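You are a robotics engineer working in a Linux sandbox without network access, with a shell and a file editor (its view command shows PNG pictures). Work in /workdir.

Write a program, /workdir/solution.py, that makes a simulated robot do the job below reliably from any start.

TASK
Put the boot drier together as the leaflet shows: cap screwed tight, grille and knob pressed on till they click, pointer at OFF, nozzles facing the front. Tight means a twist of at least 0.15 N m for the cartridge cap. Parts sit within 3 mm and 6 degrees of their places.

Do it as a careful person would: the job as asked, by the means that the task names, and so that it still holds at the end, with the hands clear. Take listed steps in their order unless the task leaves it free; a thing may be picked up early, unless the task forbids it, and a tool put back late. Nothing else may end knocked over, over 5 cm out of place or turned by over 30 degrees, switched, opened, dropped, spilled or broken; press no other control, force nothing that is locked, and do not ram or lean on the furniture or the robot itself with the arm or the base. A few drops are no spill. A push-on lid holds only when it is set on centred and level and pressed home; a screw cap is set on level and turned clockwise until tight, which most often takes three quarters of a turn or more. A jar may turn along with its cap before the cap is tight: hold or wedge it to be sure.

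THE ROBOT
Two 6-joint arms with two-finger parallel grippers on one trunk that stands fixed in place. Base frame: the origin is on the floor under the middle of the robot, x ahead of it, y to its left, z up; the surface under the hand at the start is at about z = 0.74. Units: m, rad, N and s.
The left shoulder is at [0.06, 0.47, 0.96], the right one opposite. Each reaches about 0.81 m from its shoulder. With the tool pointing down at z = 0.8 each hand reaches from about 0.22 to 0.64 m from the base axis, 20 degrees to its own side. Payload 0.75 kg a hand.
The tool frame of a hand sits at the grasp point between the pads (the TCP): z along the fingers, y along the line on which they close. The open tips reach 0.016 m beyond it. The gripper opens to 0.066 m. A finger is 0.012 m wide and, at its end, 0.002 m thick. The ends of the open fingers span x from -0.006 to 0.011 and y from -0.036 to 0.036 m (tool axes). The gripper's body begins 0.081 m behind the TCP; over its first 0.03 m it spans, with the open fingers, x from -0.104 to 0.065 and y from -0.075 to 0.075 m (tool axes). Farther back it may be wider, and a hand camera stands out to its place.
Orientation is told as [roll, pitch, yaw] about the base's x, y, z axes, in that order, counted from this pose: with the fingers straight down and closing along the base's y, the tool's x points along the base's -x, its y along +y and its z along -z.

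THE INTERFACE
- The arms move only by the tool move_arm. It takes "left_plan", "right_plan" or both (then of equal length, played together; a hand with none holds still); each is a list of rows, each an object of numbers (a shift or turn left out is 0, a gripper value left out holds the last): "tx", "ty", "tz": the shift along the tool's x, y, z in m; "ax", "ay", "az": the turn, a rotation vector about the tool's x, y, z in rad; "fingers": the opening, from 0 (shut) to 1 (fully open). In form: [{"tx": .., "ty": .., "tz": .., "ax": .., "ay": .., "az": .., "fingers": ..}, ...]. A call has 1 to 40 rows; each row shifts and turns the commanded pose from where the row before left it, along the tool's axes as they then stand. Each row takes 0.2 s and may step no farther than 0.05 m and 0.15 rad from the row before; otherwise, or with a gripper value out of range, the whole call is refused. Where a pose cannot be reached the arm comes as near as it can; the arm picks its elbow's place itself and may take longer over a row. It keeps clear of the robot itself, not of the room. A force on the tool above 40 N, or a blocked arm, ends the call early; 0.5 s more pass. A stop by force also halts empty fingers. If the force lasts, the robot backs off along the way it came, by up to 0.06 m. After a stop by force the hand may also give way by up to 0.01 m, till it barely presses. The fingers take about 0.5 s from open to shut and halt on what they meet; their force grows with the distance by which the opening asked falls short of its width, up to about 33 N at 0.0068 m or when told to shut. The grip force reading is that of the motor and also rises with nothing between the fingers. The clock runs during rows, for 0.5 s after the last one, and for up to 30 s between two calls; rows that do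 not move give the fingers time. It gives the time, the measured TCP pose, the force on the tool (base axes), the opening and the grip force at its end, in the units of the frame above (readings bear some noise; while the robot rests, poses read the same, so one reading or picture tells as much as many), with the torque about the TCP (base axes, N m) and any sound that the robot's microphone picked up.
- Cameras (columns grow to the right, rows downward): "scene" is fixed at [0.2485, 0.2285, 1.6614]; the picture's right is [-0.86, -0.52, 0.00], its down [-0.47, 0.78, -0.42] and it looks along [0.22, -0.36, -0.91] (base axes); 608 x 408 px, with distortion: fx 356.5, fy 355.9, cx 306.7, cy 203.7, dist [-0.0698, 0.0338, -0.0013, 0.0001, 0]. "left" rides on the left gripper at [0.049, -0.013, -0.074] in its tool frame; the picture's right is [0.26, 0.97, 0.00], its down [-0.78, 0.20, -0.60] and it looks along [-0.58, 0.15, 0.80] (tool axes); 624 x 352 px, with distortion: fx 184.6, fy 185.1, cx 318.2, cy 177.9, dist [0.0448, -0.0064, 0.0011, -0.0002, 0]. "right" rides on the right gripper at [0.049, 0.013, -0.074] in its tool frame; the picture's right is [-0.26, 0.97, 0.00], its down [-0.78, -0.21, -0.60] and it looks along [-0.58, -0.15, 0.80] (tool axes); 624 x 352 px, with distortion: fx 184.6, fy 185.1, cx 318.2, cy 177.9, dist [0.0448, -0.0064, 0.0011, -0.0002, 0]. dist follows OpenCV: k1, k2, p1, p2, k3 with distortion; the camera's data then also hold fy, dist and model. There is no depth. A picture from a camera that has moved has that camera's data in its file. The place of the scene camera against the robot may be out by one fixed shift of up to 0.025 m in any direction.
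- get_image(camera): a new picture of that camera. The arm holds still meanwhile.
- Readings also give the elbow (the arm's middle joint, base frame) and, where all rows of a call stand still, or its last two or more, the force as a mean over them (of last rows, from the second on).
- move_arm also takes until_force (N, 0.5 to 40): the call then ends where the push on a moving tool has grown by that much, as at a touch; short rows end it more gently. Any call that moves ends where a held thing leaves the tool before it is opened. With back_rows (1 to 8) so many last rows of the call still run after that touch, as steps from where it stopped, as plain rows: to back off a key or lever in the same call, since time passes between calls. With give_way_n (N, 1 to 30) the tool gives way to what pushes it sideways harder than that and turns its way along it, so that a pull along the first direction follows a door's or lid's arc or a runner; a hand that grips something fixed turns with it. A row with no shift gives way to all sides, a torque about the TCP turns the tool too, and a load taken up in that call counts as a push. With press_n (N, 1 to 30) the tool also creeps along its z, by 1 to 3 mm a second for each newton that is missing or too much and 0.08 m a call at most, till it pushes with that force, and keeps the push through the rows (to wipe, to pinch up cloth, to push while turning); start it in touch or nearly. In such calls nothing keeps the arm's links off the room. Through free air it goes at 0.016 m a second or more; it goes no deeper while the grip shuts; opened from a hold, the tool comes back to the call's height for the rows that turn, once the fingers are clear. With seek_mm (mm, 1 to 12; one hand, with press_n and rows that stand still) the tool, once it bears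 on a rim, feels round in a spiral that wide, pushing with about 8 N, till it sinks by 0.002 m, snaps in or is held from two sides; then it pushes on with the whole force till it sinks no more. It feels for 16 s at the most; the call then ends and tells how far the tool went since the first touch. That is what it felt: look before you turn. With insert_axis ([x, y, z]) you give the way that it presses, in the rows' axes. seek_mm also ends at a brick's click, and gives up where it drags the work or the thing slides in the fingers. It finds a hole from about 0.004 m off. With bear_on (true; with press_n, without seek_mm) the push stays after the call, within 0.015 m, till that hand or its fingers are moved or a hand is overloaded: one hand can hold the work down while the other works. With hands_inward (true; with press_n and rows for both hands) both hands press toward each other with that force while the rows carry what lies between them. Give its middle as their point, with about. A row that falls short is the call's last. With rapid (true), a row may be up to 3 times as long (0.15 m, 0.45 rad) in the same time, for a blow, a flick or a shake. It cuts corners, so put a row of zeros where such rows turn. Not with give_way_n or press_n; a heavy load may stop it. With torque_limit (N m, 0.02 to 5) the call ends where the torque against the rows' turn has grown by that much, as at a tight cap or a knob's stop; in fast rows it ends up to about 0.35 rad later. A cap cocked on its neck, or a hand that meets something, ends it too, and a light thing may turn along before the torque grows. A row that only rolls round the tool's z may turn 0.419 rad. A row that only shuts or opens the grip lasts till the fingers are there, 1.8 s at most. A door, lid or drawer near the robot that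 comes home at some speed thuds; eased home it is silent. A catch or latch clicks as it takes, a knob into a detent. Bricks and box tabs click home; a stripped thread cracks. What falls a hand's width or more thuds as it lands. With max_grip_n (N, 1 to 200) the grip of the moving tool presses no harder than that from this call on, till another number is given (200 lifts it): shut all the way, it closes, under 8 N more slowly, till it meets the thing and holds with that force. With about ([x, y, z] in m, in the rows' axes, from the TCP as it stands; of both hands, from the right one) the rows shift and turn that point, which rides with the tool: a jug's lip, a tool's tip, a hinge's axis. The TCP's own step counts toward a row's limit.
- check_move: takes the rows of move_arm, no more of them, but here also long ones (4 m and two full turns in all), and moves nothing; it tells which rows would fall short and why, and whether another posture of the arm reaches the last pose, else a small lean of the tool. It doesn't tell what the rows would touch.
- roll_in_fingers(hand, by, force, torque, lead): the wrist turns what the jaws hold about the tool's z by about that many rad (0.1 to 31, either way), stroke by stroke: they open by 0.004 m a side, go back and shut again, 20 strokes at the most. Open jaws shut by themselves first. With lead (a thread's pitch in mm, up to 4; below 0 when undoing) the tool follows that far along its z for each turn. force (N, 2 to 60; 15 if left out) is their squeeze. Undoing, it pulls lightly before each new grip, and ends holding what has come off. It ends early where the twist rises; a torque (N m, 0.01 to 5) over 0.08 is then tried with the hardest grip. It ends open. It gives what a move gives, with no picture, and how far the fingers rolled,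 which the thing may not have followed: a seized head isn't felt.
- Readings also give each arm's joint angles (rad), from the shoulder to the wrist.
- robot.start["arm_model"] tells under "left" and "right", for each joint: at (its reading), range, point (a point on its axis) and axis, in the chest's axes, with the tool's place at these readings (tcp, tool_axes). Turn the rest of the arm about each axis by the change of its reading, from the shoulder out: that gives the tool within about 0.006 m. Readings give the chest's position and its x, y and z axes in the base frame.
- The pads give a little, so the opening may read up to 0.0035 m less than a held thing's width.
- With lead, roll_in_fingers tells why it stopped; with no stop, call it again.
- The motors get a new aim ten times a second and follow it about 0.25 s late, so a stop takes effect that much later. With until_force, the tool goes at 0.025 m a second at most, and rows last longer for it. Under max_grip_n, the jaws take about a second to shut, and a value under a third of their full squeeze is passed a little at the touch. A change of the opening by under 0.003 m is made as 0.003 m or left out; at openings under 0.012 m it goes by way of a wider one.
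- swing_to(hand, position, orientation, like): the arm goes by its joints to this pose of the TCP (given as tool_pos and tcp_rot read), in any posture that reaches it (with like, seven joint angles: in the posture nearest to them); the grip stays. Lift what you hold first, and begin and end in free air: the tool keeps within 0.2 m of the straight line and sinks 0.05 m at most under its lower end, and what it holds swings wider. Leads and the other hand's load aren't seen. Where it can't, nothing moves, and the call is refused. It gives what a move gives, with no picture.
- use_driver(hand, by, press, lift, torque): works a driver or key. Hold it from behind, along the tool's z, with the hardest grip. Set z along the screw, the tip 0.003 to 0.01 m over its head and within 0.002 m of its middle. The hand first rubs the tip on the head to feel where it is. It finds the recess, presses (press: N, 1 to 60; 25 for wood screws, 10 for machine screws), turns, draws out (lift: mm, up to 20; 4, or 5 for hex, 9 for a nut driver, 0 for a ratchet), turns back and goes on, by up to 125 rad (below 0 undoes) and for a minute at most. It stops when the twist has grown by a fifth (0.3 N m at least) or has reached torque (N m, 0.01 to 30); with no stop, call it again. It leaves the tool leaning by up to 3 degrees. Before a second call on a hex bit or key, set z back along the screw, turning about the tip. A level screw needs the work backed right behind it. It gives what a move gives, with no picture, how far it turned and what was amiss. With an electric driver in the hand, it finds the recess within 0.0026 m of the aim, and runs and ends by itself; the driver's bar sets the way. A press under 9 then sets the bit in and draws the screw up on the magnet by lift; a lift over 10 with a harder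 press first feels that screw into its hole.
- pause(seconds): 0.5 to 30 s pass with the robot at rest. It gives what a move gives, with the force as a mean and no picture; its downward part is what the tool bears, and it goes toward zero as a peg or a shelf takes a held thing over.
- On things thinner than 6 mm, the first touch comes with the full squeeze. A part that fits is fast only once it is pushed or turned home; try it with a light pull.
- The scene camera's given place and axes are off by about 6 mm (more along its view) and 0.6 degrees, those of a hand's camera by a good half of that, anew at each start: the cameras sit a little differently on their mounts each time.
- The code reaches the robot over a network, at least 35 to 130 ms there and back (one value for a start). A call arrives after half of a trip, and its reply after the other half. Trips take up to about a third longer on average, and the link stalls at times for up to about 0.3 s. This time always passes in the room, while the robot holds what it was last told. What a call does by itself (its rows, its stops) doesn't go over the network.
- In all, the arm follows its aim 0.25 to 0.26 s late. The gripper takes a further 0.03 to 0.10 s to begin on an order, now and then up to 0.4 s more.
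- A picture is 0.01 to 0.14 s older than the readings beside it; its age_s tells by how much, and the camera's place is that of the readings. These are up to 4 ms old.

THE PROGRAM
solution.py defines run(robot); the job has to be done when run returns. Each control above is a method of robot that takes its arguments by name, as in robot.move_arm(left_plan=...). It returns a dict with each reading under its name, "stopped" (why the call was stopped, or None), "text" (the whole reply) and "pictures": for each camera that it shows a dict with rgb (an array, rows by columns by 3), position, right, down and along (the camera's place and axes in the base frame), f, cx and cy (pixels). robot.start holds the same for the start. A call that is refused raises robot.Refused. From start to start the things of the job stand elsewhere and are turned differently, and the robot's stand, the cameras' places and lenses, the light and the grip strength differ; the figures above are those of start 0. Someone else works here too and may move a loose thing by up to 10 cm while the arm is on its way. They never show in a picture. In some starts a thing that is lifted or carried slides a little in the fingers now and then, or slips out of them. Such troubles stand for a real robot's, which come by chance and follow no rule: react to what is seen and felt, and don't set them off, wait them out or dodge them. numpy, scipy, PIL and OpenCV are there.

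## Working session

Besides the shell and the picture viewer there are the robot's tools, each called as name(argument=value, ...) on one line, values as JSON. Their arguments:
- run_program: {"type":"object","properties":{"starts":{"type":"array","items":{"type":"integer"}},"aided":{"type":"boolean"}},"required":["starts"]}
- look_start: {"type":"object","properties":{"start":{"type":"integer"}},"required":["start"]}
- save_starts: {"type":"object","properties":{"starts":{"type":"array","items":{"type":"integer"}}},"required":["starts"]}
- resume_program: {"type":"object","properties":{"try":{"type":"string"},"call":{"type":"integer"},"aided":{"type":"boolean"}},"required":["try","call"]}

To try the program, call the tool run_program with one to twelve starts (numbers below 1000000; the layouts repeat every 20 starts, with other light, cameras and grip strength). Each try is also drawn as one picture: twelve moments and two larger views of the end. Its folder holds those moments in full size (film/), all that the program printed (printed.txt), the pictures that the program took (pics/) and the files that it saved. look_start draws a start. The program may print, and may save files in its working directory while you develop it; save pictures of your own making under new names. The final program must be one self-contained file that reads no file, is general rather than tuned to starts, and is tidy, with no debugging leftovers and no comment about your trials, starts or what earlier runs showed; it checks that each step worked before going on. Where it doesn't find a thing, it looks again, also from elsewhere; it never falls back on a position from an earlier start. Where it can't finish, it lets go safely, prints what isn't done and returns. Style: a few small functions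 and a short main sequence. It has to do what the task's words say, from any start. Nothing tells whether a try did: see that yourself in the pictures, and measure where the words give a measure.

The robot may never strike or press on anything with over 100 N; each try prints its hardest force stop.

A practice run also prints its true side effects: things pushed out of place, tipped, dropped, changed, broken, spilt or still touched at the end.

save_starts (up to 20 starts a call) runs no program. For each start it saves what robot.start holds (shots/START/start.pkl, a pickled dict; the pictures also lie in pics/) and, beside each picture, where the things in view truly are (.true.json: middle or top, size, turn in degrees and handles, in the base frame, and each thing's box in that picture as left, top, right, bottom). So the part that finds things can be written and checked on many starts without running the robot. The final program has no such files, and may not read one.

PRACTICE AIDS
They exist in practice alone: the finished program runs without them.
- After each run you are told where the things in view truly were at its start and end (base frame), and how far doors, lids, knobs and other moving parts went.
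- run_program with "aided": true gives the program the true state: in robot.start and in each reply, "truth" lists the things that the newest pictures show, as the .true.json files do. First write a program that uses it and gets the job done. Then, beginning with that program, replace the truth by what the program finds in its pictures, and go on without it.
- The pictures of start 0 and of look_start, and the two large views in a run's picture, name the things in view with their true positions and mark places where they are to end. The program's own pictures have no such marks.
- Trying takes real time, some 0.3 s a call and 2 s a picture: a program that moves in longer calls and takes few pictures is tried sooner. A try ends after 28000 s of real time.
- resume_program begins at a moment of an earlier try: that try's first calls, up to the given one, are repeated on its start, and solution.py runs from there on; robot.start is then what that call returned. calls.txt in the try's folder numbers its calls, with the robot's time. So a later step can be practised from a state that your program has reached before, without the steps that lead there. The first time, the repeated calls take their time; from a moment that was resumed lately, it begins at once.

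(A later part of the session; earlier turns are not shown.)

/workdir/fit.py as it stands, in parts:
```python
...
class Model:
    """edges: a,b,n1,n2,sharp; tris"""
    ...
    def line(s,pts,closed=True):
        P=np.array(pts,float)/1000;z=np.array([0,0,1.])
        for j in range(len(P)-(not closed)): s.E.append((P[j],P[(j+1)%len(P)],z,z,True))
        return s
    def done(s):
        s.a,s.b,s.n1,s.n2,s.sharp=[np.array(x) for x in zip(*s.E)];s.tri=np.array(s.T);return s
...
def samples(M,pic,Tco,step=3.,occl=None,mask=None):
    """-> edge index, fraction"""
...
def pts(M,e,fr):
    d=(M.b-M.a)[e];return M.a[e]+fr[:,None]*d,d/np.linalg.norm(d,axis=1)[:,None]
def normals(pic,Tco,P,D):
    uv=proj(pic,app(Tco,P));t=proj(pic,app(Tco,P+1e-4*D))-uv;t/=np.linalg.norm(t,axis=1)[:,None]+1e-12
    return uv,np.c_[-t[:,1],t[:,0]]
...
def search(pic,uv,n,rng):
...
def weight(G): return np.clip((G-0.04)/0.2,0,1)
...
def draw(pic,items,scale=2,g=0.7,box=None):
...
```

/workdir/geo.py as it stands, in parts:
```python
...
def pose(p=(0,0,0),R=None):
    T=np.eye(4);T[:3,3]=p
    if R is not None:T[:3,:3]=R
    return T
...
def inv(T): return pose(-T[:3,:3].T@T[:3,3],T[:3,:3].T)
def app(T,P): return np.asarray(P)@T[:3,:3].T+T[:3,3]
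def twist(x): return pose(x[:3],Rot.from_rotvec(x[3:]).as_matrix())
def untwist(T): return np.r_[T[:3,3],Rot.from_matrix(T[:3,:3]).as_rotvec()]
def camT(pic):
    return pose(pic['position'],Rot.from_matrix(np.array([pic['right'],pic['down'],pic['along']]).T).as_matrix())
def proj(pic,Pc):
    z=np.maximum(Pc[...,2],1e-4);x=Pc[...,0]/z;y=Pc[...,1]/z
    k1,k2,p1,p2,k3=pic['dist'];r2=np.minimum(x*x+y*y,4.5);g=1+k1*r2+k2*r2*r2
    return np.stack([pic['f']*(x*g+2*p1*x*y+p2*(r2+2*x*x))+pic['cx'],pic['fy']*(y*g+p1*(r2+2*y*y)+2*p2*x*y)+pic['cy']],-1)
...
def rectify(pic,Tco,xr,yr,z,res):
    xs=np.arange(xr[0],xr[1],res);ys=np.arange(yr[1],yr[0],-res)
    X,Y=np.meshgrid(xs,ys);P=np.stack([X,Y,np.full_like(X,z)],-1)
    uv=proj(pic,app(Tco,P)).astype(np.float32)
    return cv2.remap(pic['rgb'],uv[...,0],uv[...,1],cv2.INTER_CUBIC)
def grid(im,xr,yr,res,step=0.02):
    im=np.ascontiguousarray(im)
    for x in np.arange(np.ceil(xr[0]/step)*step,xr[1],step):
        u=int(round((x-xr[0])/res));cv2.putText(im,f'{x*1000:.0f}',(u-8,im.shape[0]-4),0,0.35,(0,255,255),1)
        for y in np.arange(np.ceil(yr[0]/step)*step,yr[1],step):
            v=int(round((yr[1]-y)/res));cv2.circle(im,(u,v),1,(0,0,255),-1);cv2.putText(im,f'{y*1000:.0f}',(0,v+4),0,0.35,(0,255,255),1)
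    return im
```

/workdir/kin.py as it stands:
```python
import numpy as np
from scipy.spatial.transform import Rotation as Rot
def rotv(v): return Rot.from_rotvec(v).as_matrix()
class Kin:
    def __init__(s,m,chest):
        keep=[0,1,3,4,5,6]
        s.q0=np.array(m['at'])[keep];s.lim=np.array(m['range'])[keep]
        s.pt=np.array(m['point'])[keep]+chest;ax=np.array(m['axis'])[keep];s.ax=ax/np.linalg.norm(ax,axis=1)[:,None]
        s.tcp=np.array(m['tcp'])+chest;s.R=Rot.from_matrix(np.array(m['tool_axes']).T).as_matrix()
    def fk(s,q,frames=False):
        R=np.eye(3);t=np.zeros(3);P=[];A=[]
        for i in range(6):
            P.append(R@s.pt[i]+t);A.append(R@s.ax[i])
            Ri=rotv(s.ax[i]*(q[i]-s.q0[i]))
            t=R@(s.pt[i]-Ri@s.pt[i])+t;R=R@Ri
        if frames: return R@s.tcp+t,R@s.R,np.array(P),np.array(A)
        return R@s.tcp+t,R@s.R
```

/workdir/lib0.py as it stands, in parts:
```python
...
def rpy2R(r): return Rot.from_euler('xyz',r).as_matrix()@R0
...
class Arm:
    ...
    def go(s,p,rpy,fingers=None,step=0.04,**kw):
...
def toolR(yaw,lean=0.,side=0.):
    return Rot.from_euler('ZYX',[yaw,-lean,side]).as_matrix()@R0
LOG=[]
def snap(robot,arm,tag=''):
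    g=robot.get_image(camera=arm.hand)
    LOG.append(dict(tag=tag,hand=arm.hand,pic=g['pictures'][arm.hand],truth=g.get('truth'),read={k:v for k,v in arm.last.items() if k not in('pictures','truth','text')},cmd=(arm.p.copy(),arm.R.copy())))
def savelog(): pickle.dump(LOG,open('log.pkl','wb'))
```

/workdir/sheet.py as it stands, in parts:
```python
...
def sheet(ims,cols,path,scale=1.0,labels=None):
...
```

```bash
cd /workdir; cat >> kin.py <<'EOF'
    def jac(s,q):
        p,R,P,A=s.fk(q,True);return np.r_[np.cross(A,p-P).T,A.T]
    def ik(s,p,R,q):
        q=np.array(q,float)
        for _ in range(20):
            p0,R0=s.fk(q);e=np.r_[p-p0,Rot.from_matrix(R@R0.T).as_rotvec()]
            if np.abs(e).max()<1e-7:break
            q+=np.linalg.solve(s.jac(q),e)
        return q
EOF
cat > k2.py <<'EOF'
from b1 import *
from kin import *
from lib0 import rpy2R
s=pickle.load(open('shots/0/start.pkl','rb'))
K={h:Kin(s['arm_model'][h],np.array(s['chest position'])) for h in('left','right')}
keep=[0,1,3,4,5,6];prev=None
for l in L[:24]+L[34:42]:
    h=l['hand'];r=l['read'];q=np.array(r[h+'_joint angles'])[keep];qc=K[h].ik(*l['cmd'],q)
    tau=K[h].jac(q).T@np.r_[r[h+'_wrist_force'],r[h+'_torque']]
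    print(h[0],((qc-q)*1000).round(0),tau.round(2),None if prev is None else ((qc-prev)*1000).round(0));prev=qc
EOF
python3 k2.py
cat > e3.py <<'EOF'
def run(robot):
    L=Arm(robot,'left');Rr=Arm(robot,'right')
    L.go([0.3,0.35,1.08],[0,0,0]);Rr.go([0.35,-0.3,1.08],[0,0,0])
    for A,s in((L,1),(Rr,-1)):
        A.go([0.5,0.45*s,1.25],[0,-1.0,0])
        for f in(1,0.8,0.6,0.4,0.2,0):
            A.last=robot.move_arm(**{A.hand+'_plan':[dict(fingers=f)]*3});print(A.last[A.hand+'_opening'],A.last[A.hand+'_finger_force']);snap(robot,A,'fing')
        A.go([0.35,0.35*s,1.08],[0,0,0],fingers=1)
    A=Rr;R=toolR(0.8,0.2);p=np.array([0.44,-0.05,0.9]);A.go(p,R)
    def rec(tag):LOG.append(dict(tag=tag,hand=A.hand,read={k:v for k,v in A.last.items() if k not in('pictures','truth','text')},cmd=(A.p.copy(),A.R.copy())))
    rec('step')
    for i in range(3):
        A.last=robot.pause(seconds=0.5);rec('step')
    for ax in range(3):
        for d in [2]*6+[-2]*12+[2]*6:
            p=p+np.eye(3)[ax]*d/1000;A.go(p,R);rec('step')
    savelog()
EOF
cat lib0.py e3.py > solution.py
```

```text
r [ -0.   8. -11.   8.  -8.  -9.] [-0.27  1.08  4.07 -0.08  3.19  0.03] None
r [ -4. -30.  14.   8. -16.  -7.] [ 0.23 -0.05 -3.75  0.01 -2.5  -0.04] [ -85. -109.  465.   18. -356.  -89.]
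r [ -5.  11. -12.   8.  -0.  -6.] [-0.2   1.25  4.1  -0.19  2.66 -0.03] [ -84.  191. -332.   19.  142.  -91.]
r [  3.  10. -14.   1.   1.   3.] [-0.64  2.23  4.75 -0.17  3.8  -0.  ] [ 107.  250. -463.  -24.  212.  115.]
r [  0. -35.   8.   5.  -9.  -1.] [-0.12 -0.68 -4.27 -0.01 -3.17 -0.  ] [  98. -212.  395.  -22. -181.  106.]
r [  4. -35.   5.   2.   9.   4.] [-0.06 -0.15 -3.98 -0.24 -3.3   0.02] [  63. -186.   82. -151.   55.  503.]
r [ -4. -32.  15.   2.  -8.  -5.] [ 0.34  0.47 -3.38  0.03 -2.25  0.08] [-118.  -97.  432.   -5. -349.  -60.]
r [ -3.  13. -15.   5.   5.  -5.] [-0.12  1.68  4.37  0.15  2.47 -0.02] [ -95.  169. -289.   48.  105. -136.]
r [  3.  14. -23.   0.  12.   4.] [-0.42  1.01  3.84  0.11  2.93 -0.03] [ 105.  221. -400.  -17.  192.   88.]
r [  6. -37.   8.   2.  -0.   5.] [ 0.5  -0.43 -4.16 -0.07 -2.92  0.  ] [ 106. -166.  303.  -43. -118.  143.]
r [  4. -33. -13.   1.   6.  -0.] [-0.26  2.9   2.03  0.4   0.29  0.  ] [ 121.  -45. -138. -180.  260.  524.]
r [ -5. -33.  16.   2. -12.   3.] [ 0.93 -0.   -3.39 -0.2  -2.15  0.  ] [-137. -160.  525.  -59. -387.   26.]
r [ -8.  17. -20.   8.   1. -11.] [-0.38  0.81  3.66  0.31  2.2  -0.03] [-106.  154. -265.   57.   65. -168.]
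r [  1.  18. -25.   6.   3.   1.] [-0.24  1.54  4.08  0.34  2.96 -0.05] [  96.  234. -427.   19.  213.   19.]
r [  2. -34.  10.   2. -13.   3.] [ 0.95 -0.03 -3.75 -0.22 -2.88 -0.01] [ 111. -149.  274.  -43.  -78.  163.]
r [ 0.  1.  3.  5. -5. -5.] [ 0.78  2.    4.78 -0.01  3.28  0.  ] [ -262.   -64.  -213.   496.   271. -1741.]
r [ -1. -37.  17.   3. -12.   1.] [ 0.11  0.4  -3.59  0.19 -2.62  0.01] [ -51. -116.  477.   27. -354.  -98.]
r [ -4.  15. -22.   4.   9.  -9.] [ 0.46  1.78  4.61 -0.06  2.97  0.05] [ -77.  202. -354.    3.  160.  -60.]
r [ 2.  2. -4.  3.  4.  2.] [ 0.32  2.87  5.04 -0.03  4.11 -0.02] [ 109.  260. -486.  -27.  212.  140.]
r [  4. -43.   9.   3.  -5.   1.] [-0.68 -0.69 -4.5  -0.06 -3.46 -0.03] [  93. -238.  445.  -11. -216.   76.]
r [ -7. -22.  11.   3.  -8.   1.] [ 0.13  0.25 -2.72  0.14 -1.65  0.05] [-234. -460.  927.  -90. -286.  297.]
r [  7. -19.  15. -17. -14.  17.] [-0.59  0.26 -2.92 -0.21 -1.39  0.05] [  64. -187.  328. -211. -419.  643.]
r [ 2. 14. -7.  6.  0.  2.] [-0.37  0.71  3.44  0.04  1.63 -0.03] [  30.   76. -139.  -13.  205.  422.]
r [-2. 12. -5. -0. -1. -3.] [ 0.56  0.22  2.89 -0.04  1.48 -0.01] [ -196.     7.   -10.   453.     8. -1841.]
l [  0.  17. -19.  -0.  -4.  -7.] [-0.12  1.98  4.82  0.09  3.69  0.07] [  367.   496. -1257.  -250.   695.  1043.]
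l [ -6. -37.  12.   3.  -7. -10.] [ 0.13  0.11 -4.25 -0.04 -3.02 -0.01] [ -65. -110.  467.   12. -359.  -64.]
l [ -6.  19. -26.   2.  11. -10.] [ 0.43  1.93  4.75  0.06  3.24 -0.02] [ -72.  229. -409.   16.  180.  -78.]
l [ 1.  8. -8. -5.  2.  4.] [ 0.18  2.11  5.22  0.13  3.9  -0.01] [ 192.   71. -132.  -40.   64.  202.]
l [  3. -36.  14.  -8.   0.  12.] [ 0.57 -0.04 -4.41 -0.   -3.96  0.01] [  41. -261.  230. -145.  -17.  475.]
l [ -1. -36.  20. -12. -10.   7.] [ 0.78 -0.13 -4.19  0.14 -2.69  0.1 ] [ -97.  -94.  427.   -9. -344.  -36.]
l [ 1. 11. -4. -7. -2. 10.] [-0.48  0.94  4.14  0.02  2.84  0.  ] [ -82.  200. -351.   44.  137. -125.]
l [ 4. 11. -7. -8.  3. 15.] [-0.35  1.48  4.65  0.24  3.29 -0.  ] [ 197.   84. -153.  -49.  100.  203.]
```

run_program(starts=[0])

```text
start 0: the program ran to its end; ended at 93 s after 106 calls; force stops 0; side effects: none; picture: runs/005_start0/film.png
truly, at the start (base frame, m): boot drier base middle [0.446, -0.02, 0.775], turned -89.0 degrees; pleated air filter middle [0.321, 0.188, 0.75], turned -82.0 degrees; scent cartridge middle [0.594, 0.187, 0.765], turned -43.0 degrees; drip catcher middle [0.43, -0.224, 0.749], turned -165.0 degrees; air duct middle [0.399, 0.251, 0.819], turned -130.0 degrees; shoe nozzle middle [0.507, 0.172, 0.774], turned -148.0 degrees; air duct middle [0.556, -0.335, 0.819], turned -178.0 degrees; shoe nozzle middle [0.519, -0.211, 0.774], turned -92.0 degrees; duct brace middle [0.587, -0.104, 0.747], turned -94.0 degrees; filter grille middle [0.418, 0.17, 0.747], turned -90.0 degrees; cartridge cap middle [0.577, 0.133, 0.753], turned -90.0 degrees; timer knob middle [0.338, -0.263, 0.75], turned -142.0 degrees; red polish tin middle [0.335, -0.415, 0.748], turned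 -90.0 degrees; suede brush middle [0.418, -0.415, 0.749], turned -90.0 degrees; spare laces middle [0.495, -0.415, 0.748], turned -90.0 degrees; green lace strap middle [0.345, 0.337, 0.757], turned -90.0 degrees
truly, at the end (base frame, m): boot drier base middle [0.446, -0.02, 0.775], turned -89.0 degrees; pleated air filter middle [0.321, 0.188, 0.75], turned -82.0 degrees; scent cartridge middle [0.594, 0.187, 0.765], turned -43.0 degrees; drip catcher middle [0.43, -0.224, 0.749], turned -165.0 degrees; air duct middle [0.399, 0.251, 0.819], turned -130.0 degrees; shoe nozzle middle [0.507, 0.172, 0.774], turned -148.0 degrees; air duct middle [0.556, -0.335, 0.819], turned -178.0 degrees; shoe nozzle middle [0.519, -0.211, 0.774], turned -92.0 degrees; duct brace middle [0.587, -0.104, 0.747], turned -94.0 degrees; filter grille middle [0.418, 0.17, 0.747], turned -90.0 degrees; cartridge cap middle [0.577, 0.133, 0.753], turned -90.0 degrees; timer knob middle [0.338, -0.263, 0.75], turned -142.0 degrees; leaflet middle [0.729, -0.019, 0.88], turned -91.0 degrees; tongue of the washed left trainer middle [0.462, 0.452, 0.828], turned to -0.0 degrees (shut 0.0, open 50.0); green lace strap middle [0.345, 0.337, 0.757], turned -90.0 degrees; white lace strap middle [0.385, 0.337, 0.757], turned -90.0 degrees
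truly, parts that move: tongue of the washed left trainer turns from 0 (shut) to 50 (open) degrees: -0 at the start, -0 to -0 on the way, -0 at the end; brown box left front ear turns from 90 (shut) to 0 (open) degrees: -0 at the start, -0 to -0 on the way, -0 at the end
t 78.9 pics []
right cmd [ 0.44  -0.05   0.908] [ 0.  -0.2  0.8] got [0.4404, -0.0509, 0.9037] [-0.002, -0.185, 0.801] F [1.6, 0.9, 0.3] stop None t 79.7 pics []
right cmd [ 0.44  -0.05   0.906] [ 0.  -0.2  0.8] got [0.4408, -0.0504, 0.9036] [-0.002, -0.19, 0.801] F [4.8, 4.3, 2.2] stop None t 80.5 pics []
right cmd [ 0.44  -0.05   0.904] [ 0.  -0.2  0.8] got [0.4411, -0.0501, 0.9029] [-0.002, -0.194, 0.801] F [5.5, 6.3, 2.7] stop None t 81.2 pics []
right cmd [ 0.44  -0.05   0.902] [ 0.  -0.2  0.8] got [0.4414, -0.0497, 0.9025] [-0.002, -0.195, 0.801] F [3.4, 3.2, 2.3] stop None t 82.0 pics []
right cmd [ 0.44 -0.05  0.9 ] [ 0.  -0.2  0.8] got [0.4419, -0.0494, 0.9021] [-0.002, -0.201, 0.801] F [4.3, 3.7, 3.8] stop None t 82.8 pics []
right cmd [ 0.44  -0.05   0.898] [ 0.  -0.2  0.8] got [0.4413, -0.0498, 0.8997] [-0.002, -0.199, 0.801] F [4.5, 3.7, 3.8] stop None t 83.6 pics []
right cmd [ 0.44  -0.05   0.896] [ 0.  -0.2  0.8] got [0.441, -0.0498, 0.8988] [-0.002, -0.201, 0.801] F [3.6, 5.3, 3.6] stop None t 84.6 pics []
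right cmd [ 0.44  -0.05   0.894] [ 0.  -0.2  0.8] got [0.4412, -0.0497, 0.8978] [-0.002, -0.201, 0.801] F [3.0, 3.7, 3.7] stop None t 85.4 pics []
right cmd [ 0.44  -0.05   0.892] [ 0.  -0.2  0.8] got [0.4416, -0.0492, 0.8977] [0.0, -0.204, 0.803] F [3.1, 2.6, 3.8] stop None t 86.2 pics []
right cmd [ 0.44 -0.05  0.89] [ 0.  -0.2  0.8] got [0.4415, -0.0492, 0.8955] [0.0, -0.206, 0.803] F [2.5, 1.7, 4.0] stop None t 87.0 pics []
right cmd [ 0.44  -0.05   0.888] [ 0.  -0.2  0.8] got [0.4417, -0.0489, 0.894] [0.0, -0.206, 0.803] F [1.2, 2.2, 4.1] stop None t 87.8 pics []
right cmd [ 0.44 -0.05  0.89] [ 0.  -0.2  0.8] got [0.4416, -0.049, 0.8936] [0.0, -0.206, 0.803] F [-1.1, 0.5, 1.2] stop None t 88.7 pics []
right cmd [ 0.44  -0.05   0.892] [ 0.  -0.2  0.8] got [0.4412, -0.0496, 0.8933] [-0.002, -0.201, 0.803] F [-2.1, -2.1, 0.3] stop None t 89.5 pics []
right cmd [ 0.44  -0.05   0.894] [ 0.  -0.2  0.8] got [0.4405, -0.0504, 0.893] [-0.002, -0.196, 0.803] F [-4.8, -6.3, -0.5] stop None t 90.3 pics []
right cmd [ 0.44  -0.05   0.896] [ 0.  -0.2  0.8] got [0.4398, -0.0511, 0.8928] [-0.002, -0.19, 0.803] F [-8.1, -9.0, -1.6] stop None t 91.1 pics []
right cmd [ 0.44  -0.05   0.898] [ 0.  -0.2  0.8] got [0.4397, -0.0514, 0.8937] [-0.002, -0.187, 0.803] F [-8.6, -10.2, -2.9] stop None t 91.9 pics []
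right cmd [ 0.44 -0.05  0.9 ] [ 0.  -0.2  0.8] got [0.4397, -0.0513, 0.8939] [-0.002, -0.187, 0.803] F [-5.3, -4.9, -2.0] stop None t 92.7 pics []
```

```bash
cd /workdir; cat > k3.py <<'EOF'
from b1 import *
from kin import *
from lib0 import rpy2R
s=pickle.load(open('shots/0/start.pkl','rb'))
K={h:Kin(s['arm_model'][h],np.array(s['chest position'])) for h in('left','right')}
keep=[0,1,3,4,5,6];q0=None
L=pickle.load(open('runs/005_start0/log.pkl','rb'))
for i,l in enumerate([l for l in L if l['tag']=='step']):
    h=l['hand'];r=l['read'];q=np.array(r[h+'_joint angles'])[keep];qc=K[h].ik(*l['cmd'],q)
    q=K[h].ik(np.array(r[h+'_tool_pos']),rpy2R(r[h+'_tcp_rot']),q)
    if q0 is None:q0=qc
    if i<4 or i%2: print(i,((qc-q0)*1000).round(0),((q-q0)*1000).round(0),((l['cmd'][0]-[.44,-.05,.9])*1000).round(0),((np.array(r[h+'_tool_pos'])-[.44,-.05,.9])*1000).round(1))
F=[l for l in L if l['tag']=='fing']
print([(l['read'][l['hand']+'_opening'],l['read'][l['hand']+'_finger_force']) for l in F])
sheet([gam(F[i]['pic']['rgb'],0.5) for i in (0,2,5,6,8,11)],3,'v/a.png',1)
EOF
python3 k3.py
```

```text
0 [0. 0. 0. 0. 0. 0.] [ 0. -7.  4. -8.  8. 12.] [0. 0. 0.] [-0.6 -2.7  1.9]
1 [ 0.  0. -0. -0.  0.  0.] [ 0. -2. -2. -3.  8.  4.] [0. 0. 0.] [-0.4 -1.2  1.2]
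2 [ 0.  0. -0. -0.  0.  0.] [ 0. -1. -3. -4.  9.  4.] [0. 0. 0.] [-0.3 -1.   1.3]
3 [ 0.  0. -0. -0.  0.  0.] [ 0. -0. -5. -4. 10.  4.] [0. 0. 0.] [-0.2 -0.8  1.3]
5 [ -6.  11. -20.   1.   9.  -6.] [ -0.  12. -25.  -3.  16.  -0.] [4. 0. 0.] [2.2 1.5 0.8]
7 [-11.  22. -40.   2.  18. -12.] [ -6.  20. -40.  -1.  23.  -7.] [8. 0. 0.] [6.  0.7 1. ]
9 [-17.  34. -61.   4.  27. -18.] [-13.  34. -64.  -0.  33. -14.] [12.  0.  0.] [10.7  0.7  0.8]
11 [-11.  22. -40.   2.  18. -12.] [-13.  35. -65.  -1.  35. -14.] [8. 0. 0.] [10.7  0.4  0.5]
13 [ -6.  11. -20.   1.   9.  -6.] [ -8.  32. -36.   0.  21.  -9.] [4. 0. 0.] [ 5.3 -0.6 -6.9]
15 [ 0. -0.  0. -0. -0.  0.] [ -4.  31. -15.  -0.  11.  -4.] [0. 0. 0.] [  1.3  -1.7 -13. ]
17 [  6. -11.  19.  -1.  -8.   6.] [ 1. 26.  8.  0.  1.  1.] [-4.  0.  0.] [ -3.5  -2.6 -17.7]
19 [ 11. -21.  38.  -3. -17.  12.] [ 7. 17. 22. -1. -3.  6.] [-8.  0.  0.] [ -7.   -2.3 -16.6]
21 [ 17. -31.  56.  -4. -25.  19.] [ 12.   8.  40.  -4. -12.  13.] [-12.   0.   0.] [-10.5  -2.5 -17.1]
23 [ 11. -21.  38.  -3. -17.  12.] [ 13.   7.  40.  -4. -13.  14.] [-8.  0.  0.] [-10.8  -1.9 -16.5]
25 [  6. -11.  19.  -1.  -8.   6.] [ 8.  8. 18. -4. -4.  9.] [-4.  0.  0.] [ -5.9  -0.8 -10.3]
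27 [ 0. -0.  0. -0. -0.  0.] [ 3.  8.  5. -3.  3.  3.] [0. 0. 0.] [-2.4 -1.3 -6.7]
29 [  5.  12. -22.  -1.  10.   5.] [  3.   9. -16.  -3.  11.   3.] [0. 4. 0.] [ 0.2  1.7 -0.4]
31 [ 10.  25. -44.  -2.  20.  10.] [  7.  23. -48.  -3.  28.   7.] [0. 8. 0.] [1.  6.3 1.7]
33 [ 15.  37. -68.  -3.  30.  16.] [ 11.  39. -73.  -4.  39.   9.] [ 0. 12.  0.] [ 1.8 10.   0.9]
35 [ 10.  25. -44.  -2.  20.  10.] [ 11.  38. -70.  -4.  35.  11.] [0. 8. 0.] [ 1.8 10.1  0.7]
37 [  5.  12. -22.  -1.  10.   5.] [  8.  38. -47.  -4.  27.   8.] [0. 4. 0.] [-0.1  5.7 -7.4]
39 [ 0.  0. -0. -0.  0.  0.] [  4.  35. -18.  -4.  11.   4.] [0. 0. 0.] [ -0.8   1.2 -14. ]
41 [ -5. -12.  21.   1.  -9.  -5.] [-3. 28.  7. -2.  1. -2.] [ 0. -4.  0.] [ -1.3  -4.3 -18.1]
43 [-10. -24.  42.   2. -19. -11.] [-8. 16. 27. -1. -7. -8.] [ 0. -8.  0.] [ -1.3  -8.2 -17.6]
45 [-16. -35.  62.   3. -28. -16.] [-13.   6.  43.  -1. -14. -13.] [  0. -12.   0.] [ -1.  -11.7 -17.2]
47 [-10. -24.  42.   2. -19. -11.] [-13.   5.  39.   0. -13. -14.] [ 0. -8.  0.] [ -0.2 -10.8 -15. ]
49 [ -5. -12.  21.   1.  -9.  -5.] [-9.  3. 23.  0. -6. -9.] [ 0. -4.  0.] [ 0.1 -6.9 -9. ]
51 [ 0.  0. -0. -0.  0.  0.] [-3.  5. -6. -1.  9. -4.] [0. 0. 0.] [ 1.2 -1.7 -1.3]
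53 [-0. -3. -8.  0. 11. -0.] [ -2.   5. -13.  -1.  16.  -2.] [0. 0. 4.] [ 0.7 -1.   0.5]
55 [ -0.  -7. -16.   0.  22.  -0.] [ -2.   5. -12.  -1.  25.  -3.] [0. 0. 8.] [-0.5 -2.4  0.2]
57 [ -0. -10. -24.   0.  33.  -0.] [ -2.   8. -26.  -1.  39.  -2.] [ 0.  0. 12.] [-0.1 -1.7  3. ]
59 [ -0.  -7. -16.   0.  22.  -0.] [ -1.   7. -27.  -1.  35.  -2.] [0. 0. 8.] [ 0.4 -0.9  3.7]
61 [-0. -3. -8.  0. 11. -0.] [ -1.   5. -20.  -1.  21.  -2.] [0. 0. 4.] [ 1.1 -0.1  2.9]
63 [ 0. -0.  0. -0. -0.  0.] [ -1.   5. -15.  -2.  10.  -2.] [0. 0. 0.] [1.9 0.6 2.1]
65 [  0.   4.   7.  -0. -11.   0.] [-0.  4. -2. -2. -2. -1.] [ 0.  0. -4.] [ 1.   0.2 -1.2]
67 [  0.   7.  14.  -0. -22.   0.] [-1.  6. -2.  1. -8. -5.] [ 0.  0. -8.] [ 1.6  0.8 -2.3]
69 [  0.  11.  21.  -0. -32.   0.] [ -1.   9.   6.   1. -20.  -4.] [  0.   0. -12.] [ 1.7  1.1 -6. ]
71 [  0.   7.  14.  -0. -22.   0.] [ -1.  10.   6.  -1. -16.  -3.] [ 0.  0. -8.] [ 1.2  0.4 -6.7]
73 [  0.   4.   7.  -0. -11.   0.] [-1. 10.  5. -1. -5. -3.] [ 0.  0. -4.] [-0.2 -1.1 -7.2]
75 [ 0. -0.  0. -0. -0.  0.] [-1. 11.  0. -1.  2. -3.] [0. 0. 0.] [-0.3 -1.3 -6.1]
[(0.066, 0.1), (0.053, 0.1), (0.04, 0.0), (0.026, 0.0), (0.013, 0.2), (0.0, 25.7), (0.066, 0.1), (0.053, 0.0), (0.04, 0.1), (0.026, 0.1), (0.013, 0.1), (0.0, 25.4)]
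```

View /workdir/v/a.png

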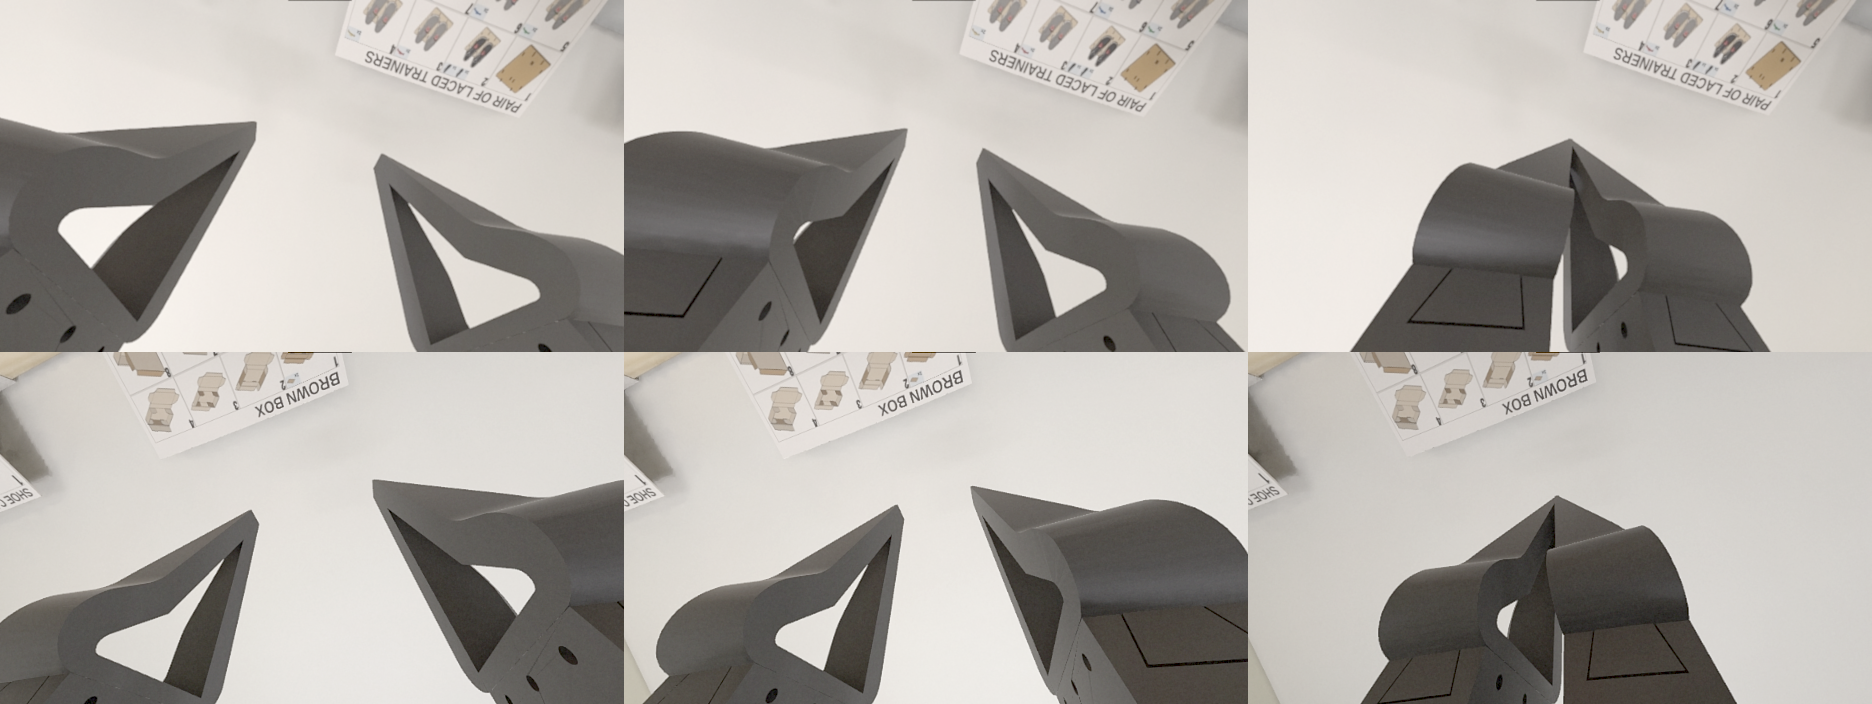

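```bash
cd /workdir; cat > f1.py <<'EOF'
from fit import *;from sheet import *
from lib0 import rpy2R
F=[l for l in pickle.load(open('runs/005_start0/log.pkl','rb')) if l['tag']=='fing']
# nominal mounts from start pictures
X={}
for h in('left','right'):
    xs=[]
    for i in range(20):
        s=pickle.load(open(f'shots/{i}/start.pkl','rb'));xs.append(untwist(inv(pose(s[h+'_tool_pos'],rpy2R(s[h+'_tcp_rot'])))@camT(s['pictures'][h])))
    print(h,np.mean(xs,0).round(5).tolist(),np.std(xs,0));X[h]=twist(np.mean(xs,0))
pickle.dump(X,open('mount.pkl','wb'))
ims=[]
for i in(0,2,6,8):
    l=F[i];h=l['hand'];o=l['read'][h+'_opening'];C=X[h]@twist(np.array([3.8,0,-2.4,0,0,0])/1000 if h=='right' else np.zeros(6))
    for sg in(1,-1):
        T=pose([0,sg*o/2,0],np.array([[1,0,0],[0,0,-1],[0,1,0.]]))
        xr,yr,r=(-0.04,0.04),(-0.08,0.025),0.0002
        ims.append(grid(gam(rectify(l['pic'],inv(C)@T,xr,yr,0,r),0.5),xr,yr,r,0.01))
sheet(ims,4,'v/a.png')
EOF
python3 f1.py
```

```text
left [0.04856, -0.0128, -0.07525, -0.54409, -0.41855, 1.2643] [0.0006 0.0004 0.0005 0.0012 0.001  0.0007]
right [0.04849, 0.01278, -0.07385, -0.44833, -0.58243, 1.75955] [0.0006 0.0007 0.0002 0.0012 0.001  0.001 ]
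```

View /workdir/v/a.png

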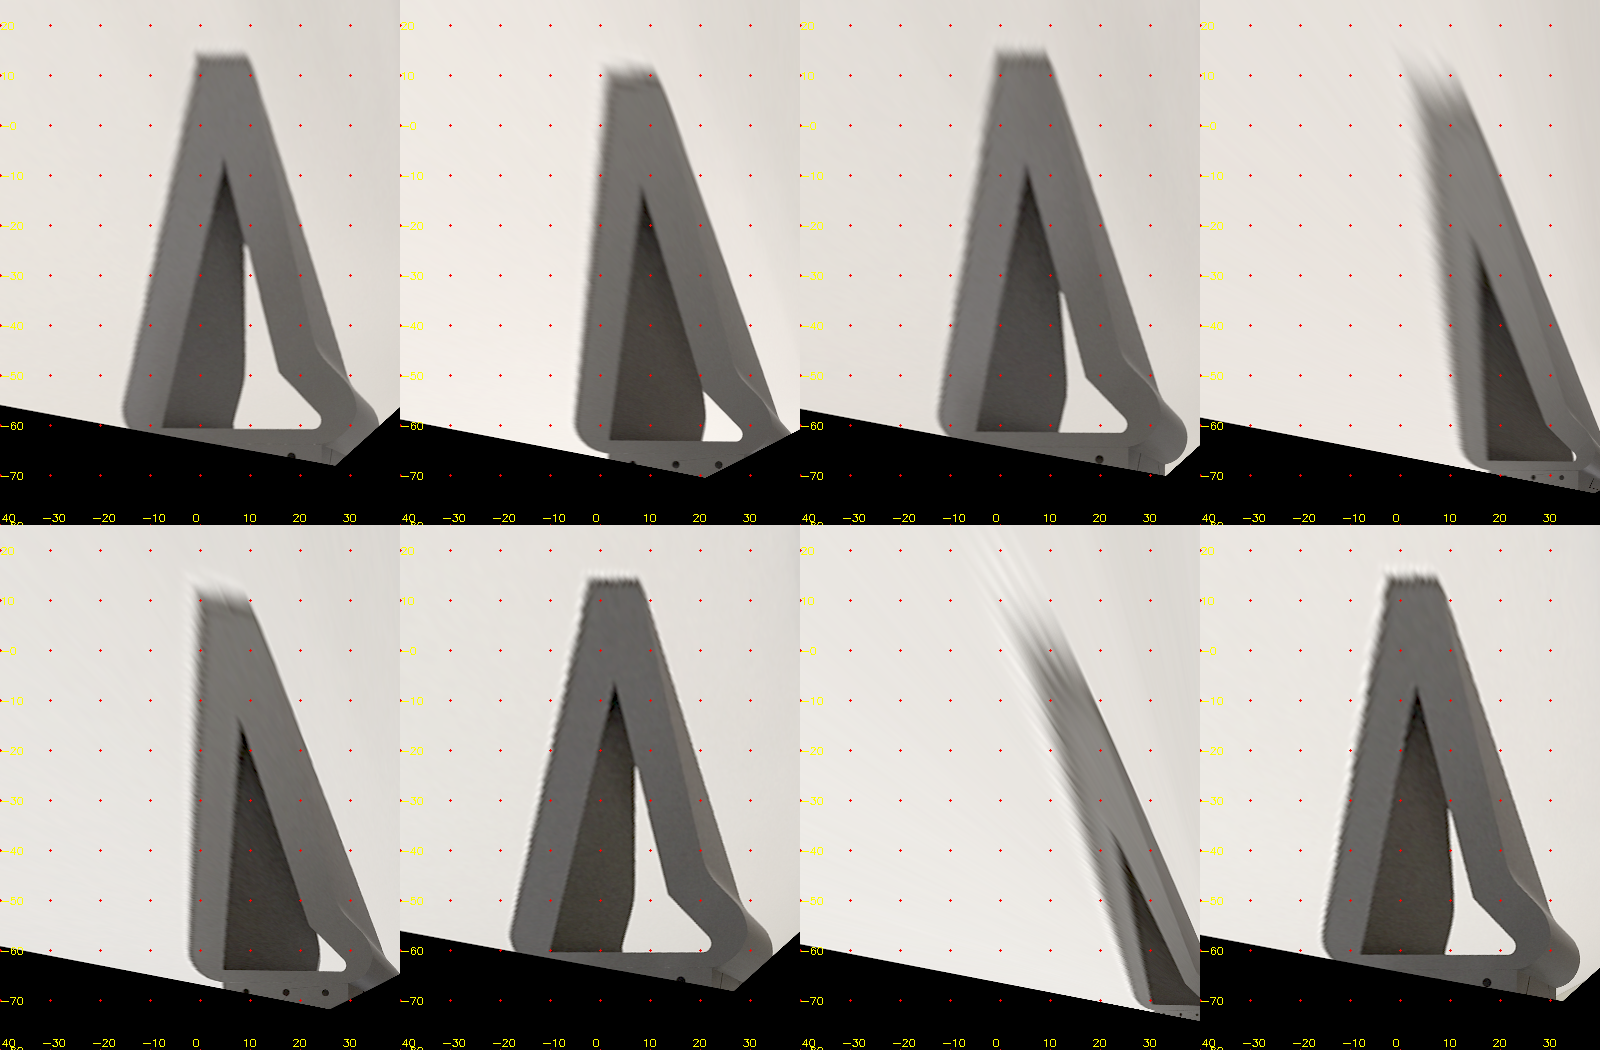

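```bash
cd /workdir; cat >> fit.py <<'EOF'
def bundle2(build,p,free,obs,poses,rounds=(3,2,2,1.5),sig=3.,quiet=False):
    """obs: dict(pic,arg,key,pre,post): Tco=pre@poses[key]['T']@post; poses[key]=dict(T,T0,sd(6))"""
    p=dict(p);keys=list(poses);K=len(free);N=K+6*len(keys)
    for rng in rounds:
        H=np.zeros((N,N));g=np.zeros(N);H[:K,:K]=np.eye(K)/sig**2;cache={};rs=[]
        for i,k in enumerate(keys):
            s=slice(K+6*i,K+6*i+6);w=1/np.array(poses[k]['sd'])**2;H[s,s]+=np.diag(w);g[s]-=w*untwist(inv(poses[k]['T0'])@poses[k]['T'])
        for o in obs:
            a=o.get('arg')
            if a not in cache: cache[a]=[build(p,a)]+[build({**p,k:p[k]+0.01},a) for k in free]
            M,*Ms=cache[a];pic=o['pic'];pre=o.get('pre',np.eye(4));post=o.get('post',np.eye(4));X=poses[o['key']]['T'];T=pre@X@post
            e,fr=samples(M,pic,T,mask=o.get('mask'),occl=o.get('occl'),step=2)
            if len(e)<10: continue
            P,D=pts(M,e,fr);uv,n=normals(pic,T,P,D);r,G=search(pic,uv,n,rng);w=weight(G)/(1+(r/(0.3*rng))**2)**2
            J=[((proj(pic,app(T,pts(m,e,fr)[0]))-uv)*n).sum(1)/0.01 for m in Ms]
            J+=[((proj(pic,app(pre@X@twist(np.eye(6)[k]*1e-5)@post,P))-uv)*n).sum(1)/1e-5 for k in range(6)]
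            J=np.array(J).T;ix=np.r_[:K,K+6*keys.index(o['key'])+np.arange(6)]
            H[np.ix_(ix,ix)]+=J.T@(w[:,None]*J);g[ix]+=J.T@(w*r);o['s']=(weight(G)*np.exp(-0.5*(r/0.6)**2)).mean();rs.append(o['s'])
        d=np.linalg.solve(H,g)
        for k,x in zip(free,d):p[k]+=x
        for i,k in enumerate(keys):poses[k]['T']=poses[k]['T']@twist(d[K+6*i:K+6*i+6])
    sd=np.sqrt(np.diag(np.linalg.inv(H)))*0.5
    if not quiet:print('score',np.round(np.mean(rs),3),' '.join(f'{k}={p[k]:.2f}({s:.2f})' for k,s in zip(free,sd)))
    return p
def fmt(T): return (untwist(T)*([1000]*3+[57.3]*3)).round(1)
EOF
cat > f2.py <<'EOF'
from fit import *;from sheet import *
from lib0 import rpy2R
X=pickle.load(open('mount.pkl','rb'))
F=[l for l in pickle.load(open('runs/005_start0/log.pkl','rb')) if l['tag']=='fing']
for l in F[::2]:h=l['hand'];print(fmt(inv(pose(l['read'][h+'_tool_pos'],rpy2R(l['read'][h+'_tcp_rot'])))@camT(l['pic'])))
p=dict(y0=0,s=4.,zt=15,xa=-3,xb=7,xc=-20,xd=20,xw=2,zw=-6,xe=-12,xf=12,yg=20,xg=19,t0=2)
def fing(p,o):
    g=type('P',(),p);M=Model();M.T=[np.zeros((3,3))]
    for sg in(1,-1):
        def P(x,z,t=0):return (x,sg*(o*500+g.y0+g.s*(16-z)/70+t),z)
        M.line([P(g.xc,-50),P(g.xa,g.zt),P(g.xb,g.zt)],False)
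        M.line([P(g.xe,-55),P(g.xw,g.zw),P(g.xf,-45)],False)
        M.line([P(g.xb,g.zt,g.t0),P(g.xg,-30,g.yg)],False)
    return M.done()
if __name__=='__main__':
    obs=[];poses={}
    def add(pic,o,key):
        obs.append(dict(pic=pic,arg=o,key=key,post=inv(np.eye(4)),pre=np.eye(4)));T=inv(X[key[1]])
        poses.setdefault(key,dict(T=T,T0=T,sd=[0.002]*3+[0.005]*3))
    for l in F[:3]+F[6:9]: add(l['pic'],l['read'][l['hand']+'_opening'],(0,l['hand']))
    for i in range(1,20):
        s=pickle.load(open(f'shots/{i}/start.pkl','rb'))
        for h in X:add(s['pictures'][h],0.066,(i,h))
    p=bundle2(fing,p,list(p),obs,poses,rounds=(14,14,10,10,8,6,6,4,4,3,3,2,2))
    print([round(o['s'],2) for o in obs])
    d=np.array([fmt(inv(X[k[1]])@inv(poses[k]['T'])) for k in poses]);print(d[:6],d[::2].mean(0),d[1::2].mean(0),d.std(0))
    sheet([draw(o['pic'],[(fing(p,o['arg']),poses[o['key']]['T'])],2,box=(100,90,520,350)) for o in (obs[0],obs[2],obs[4],obs[8])],2,'v/a.png')
EOF
python3 f2.py
```

```text
[ 47.4 -13.3 -75.2 -31.3 -23.9  72.5]
[ 47.5 -13.2 -75.1 -31.3 -23.9  72.4]
[ 47.7 -13.1 -75.1 -31.3 -24.   72.5]
[ 48.7  13.6 -74.2 -25.7 -33.3 100.8]
[ 48.9  13.5 -74.4 -25.7 -33.3 100.8]
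[ 48.7  13.9 -74.2 -25.6 -33.4 100.8]
score 0.713 y0=0.48(0.04) s=6.55(0.05) zt=18.59(0.19) xa=-2.93(0.16) xb=6.39(0.16) xc=-26.73(0.18) xd=20.00(1.50) xw=0.92(0.16) zw=0.56(0.17) xe=-18.52(0.18) xf=10.21(0.16) yg=18.22(0.15) xg=16.91(0.16) t0=3.90(0.16)
[np.float64(0.93), np.float64(0.92), np.float64(0.88), np.float64(0.96), np.float64(0.96), np.float64(0.93), np.float64(0.84), np.float64(0.63), np.float64(0.44), np.float64(0.94), np.float64(0.43), np.float64(0.67), np.float64(0.55), np.float64(0.93), np.float64(0.93), np.float64(0.89), np.float64(0.63), np.float64(0.57), np.float64(0.93), np.float64(0.41), np.float64(0.61), np.float64(0.88), np.float64(0.55), np.float64(0.38), np.float64(0.9), np.float64(0.63), np.float64(0.62), np.float64(0.55), np.float64(0.89), np.float64(0.67), np.float64(0.92), np.float64(0.52), np.float64(0.55), np.float64(0.46), np.float64(0.5), np.float64(0.91), np.float64(0.93), np.float64(0.88), np.float64(0.43), np.float64(0.58), np.float64(0.44), np.float64(0.94), np.float64(0.6), np.float64(0.67)]
[[-0.1 -1.2  5.6 -0.1 -0.  -0.1]
 [ 2.  -1.8  1.6  0.2  0.8 -0. ]
 [-1.8  0.1  3.4 -0.2 -0.3 -0.4]
 [ 0.7  0.8 -5.6 -0.1 -0.8  0.9]
 [ 0.6 -1.6  1.3  0.2 -0.   0. ]
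 [-0.7 -1.2  1.3  0.   0.2 -0.4]] [-0.635 -0.29   1.18  -0.     0.09  -0.08 ] [ 1.205  0.02  -1.425  0.03  -0.07   0.28 ] [1.7465 2.3863 4.6263 0.1441 0.5894 0.5187]
```

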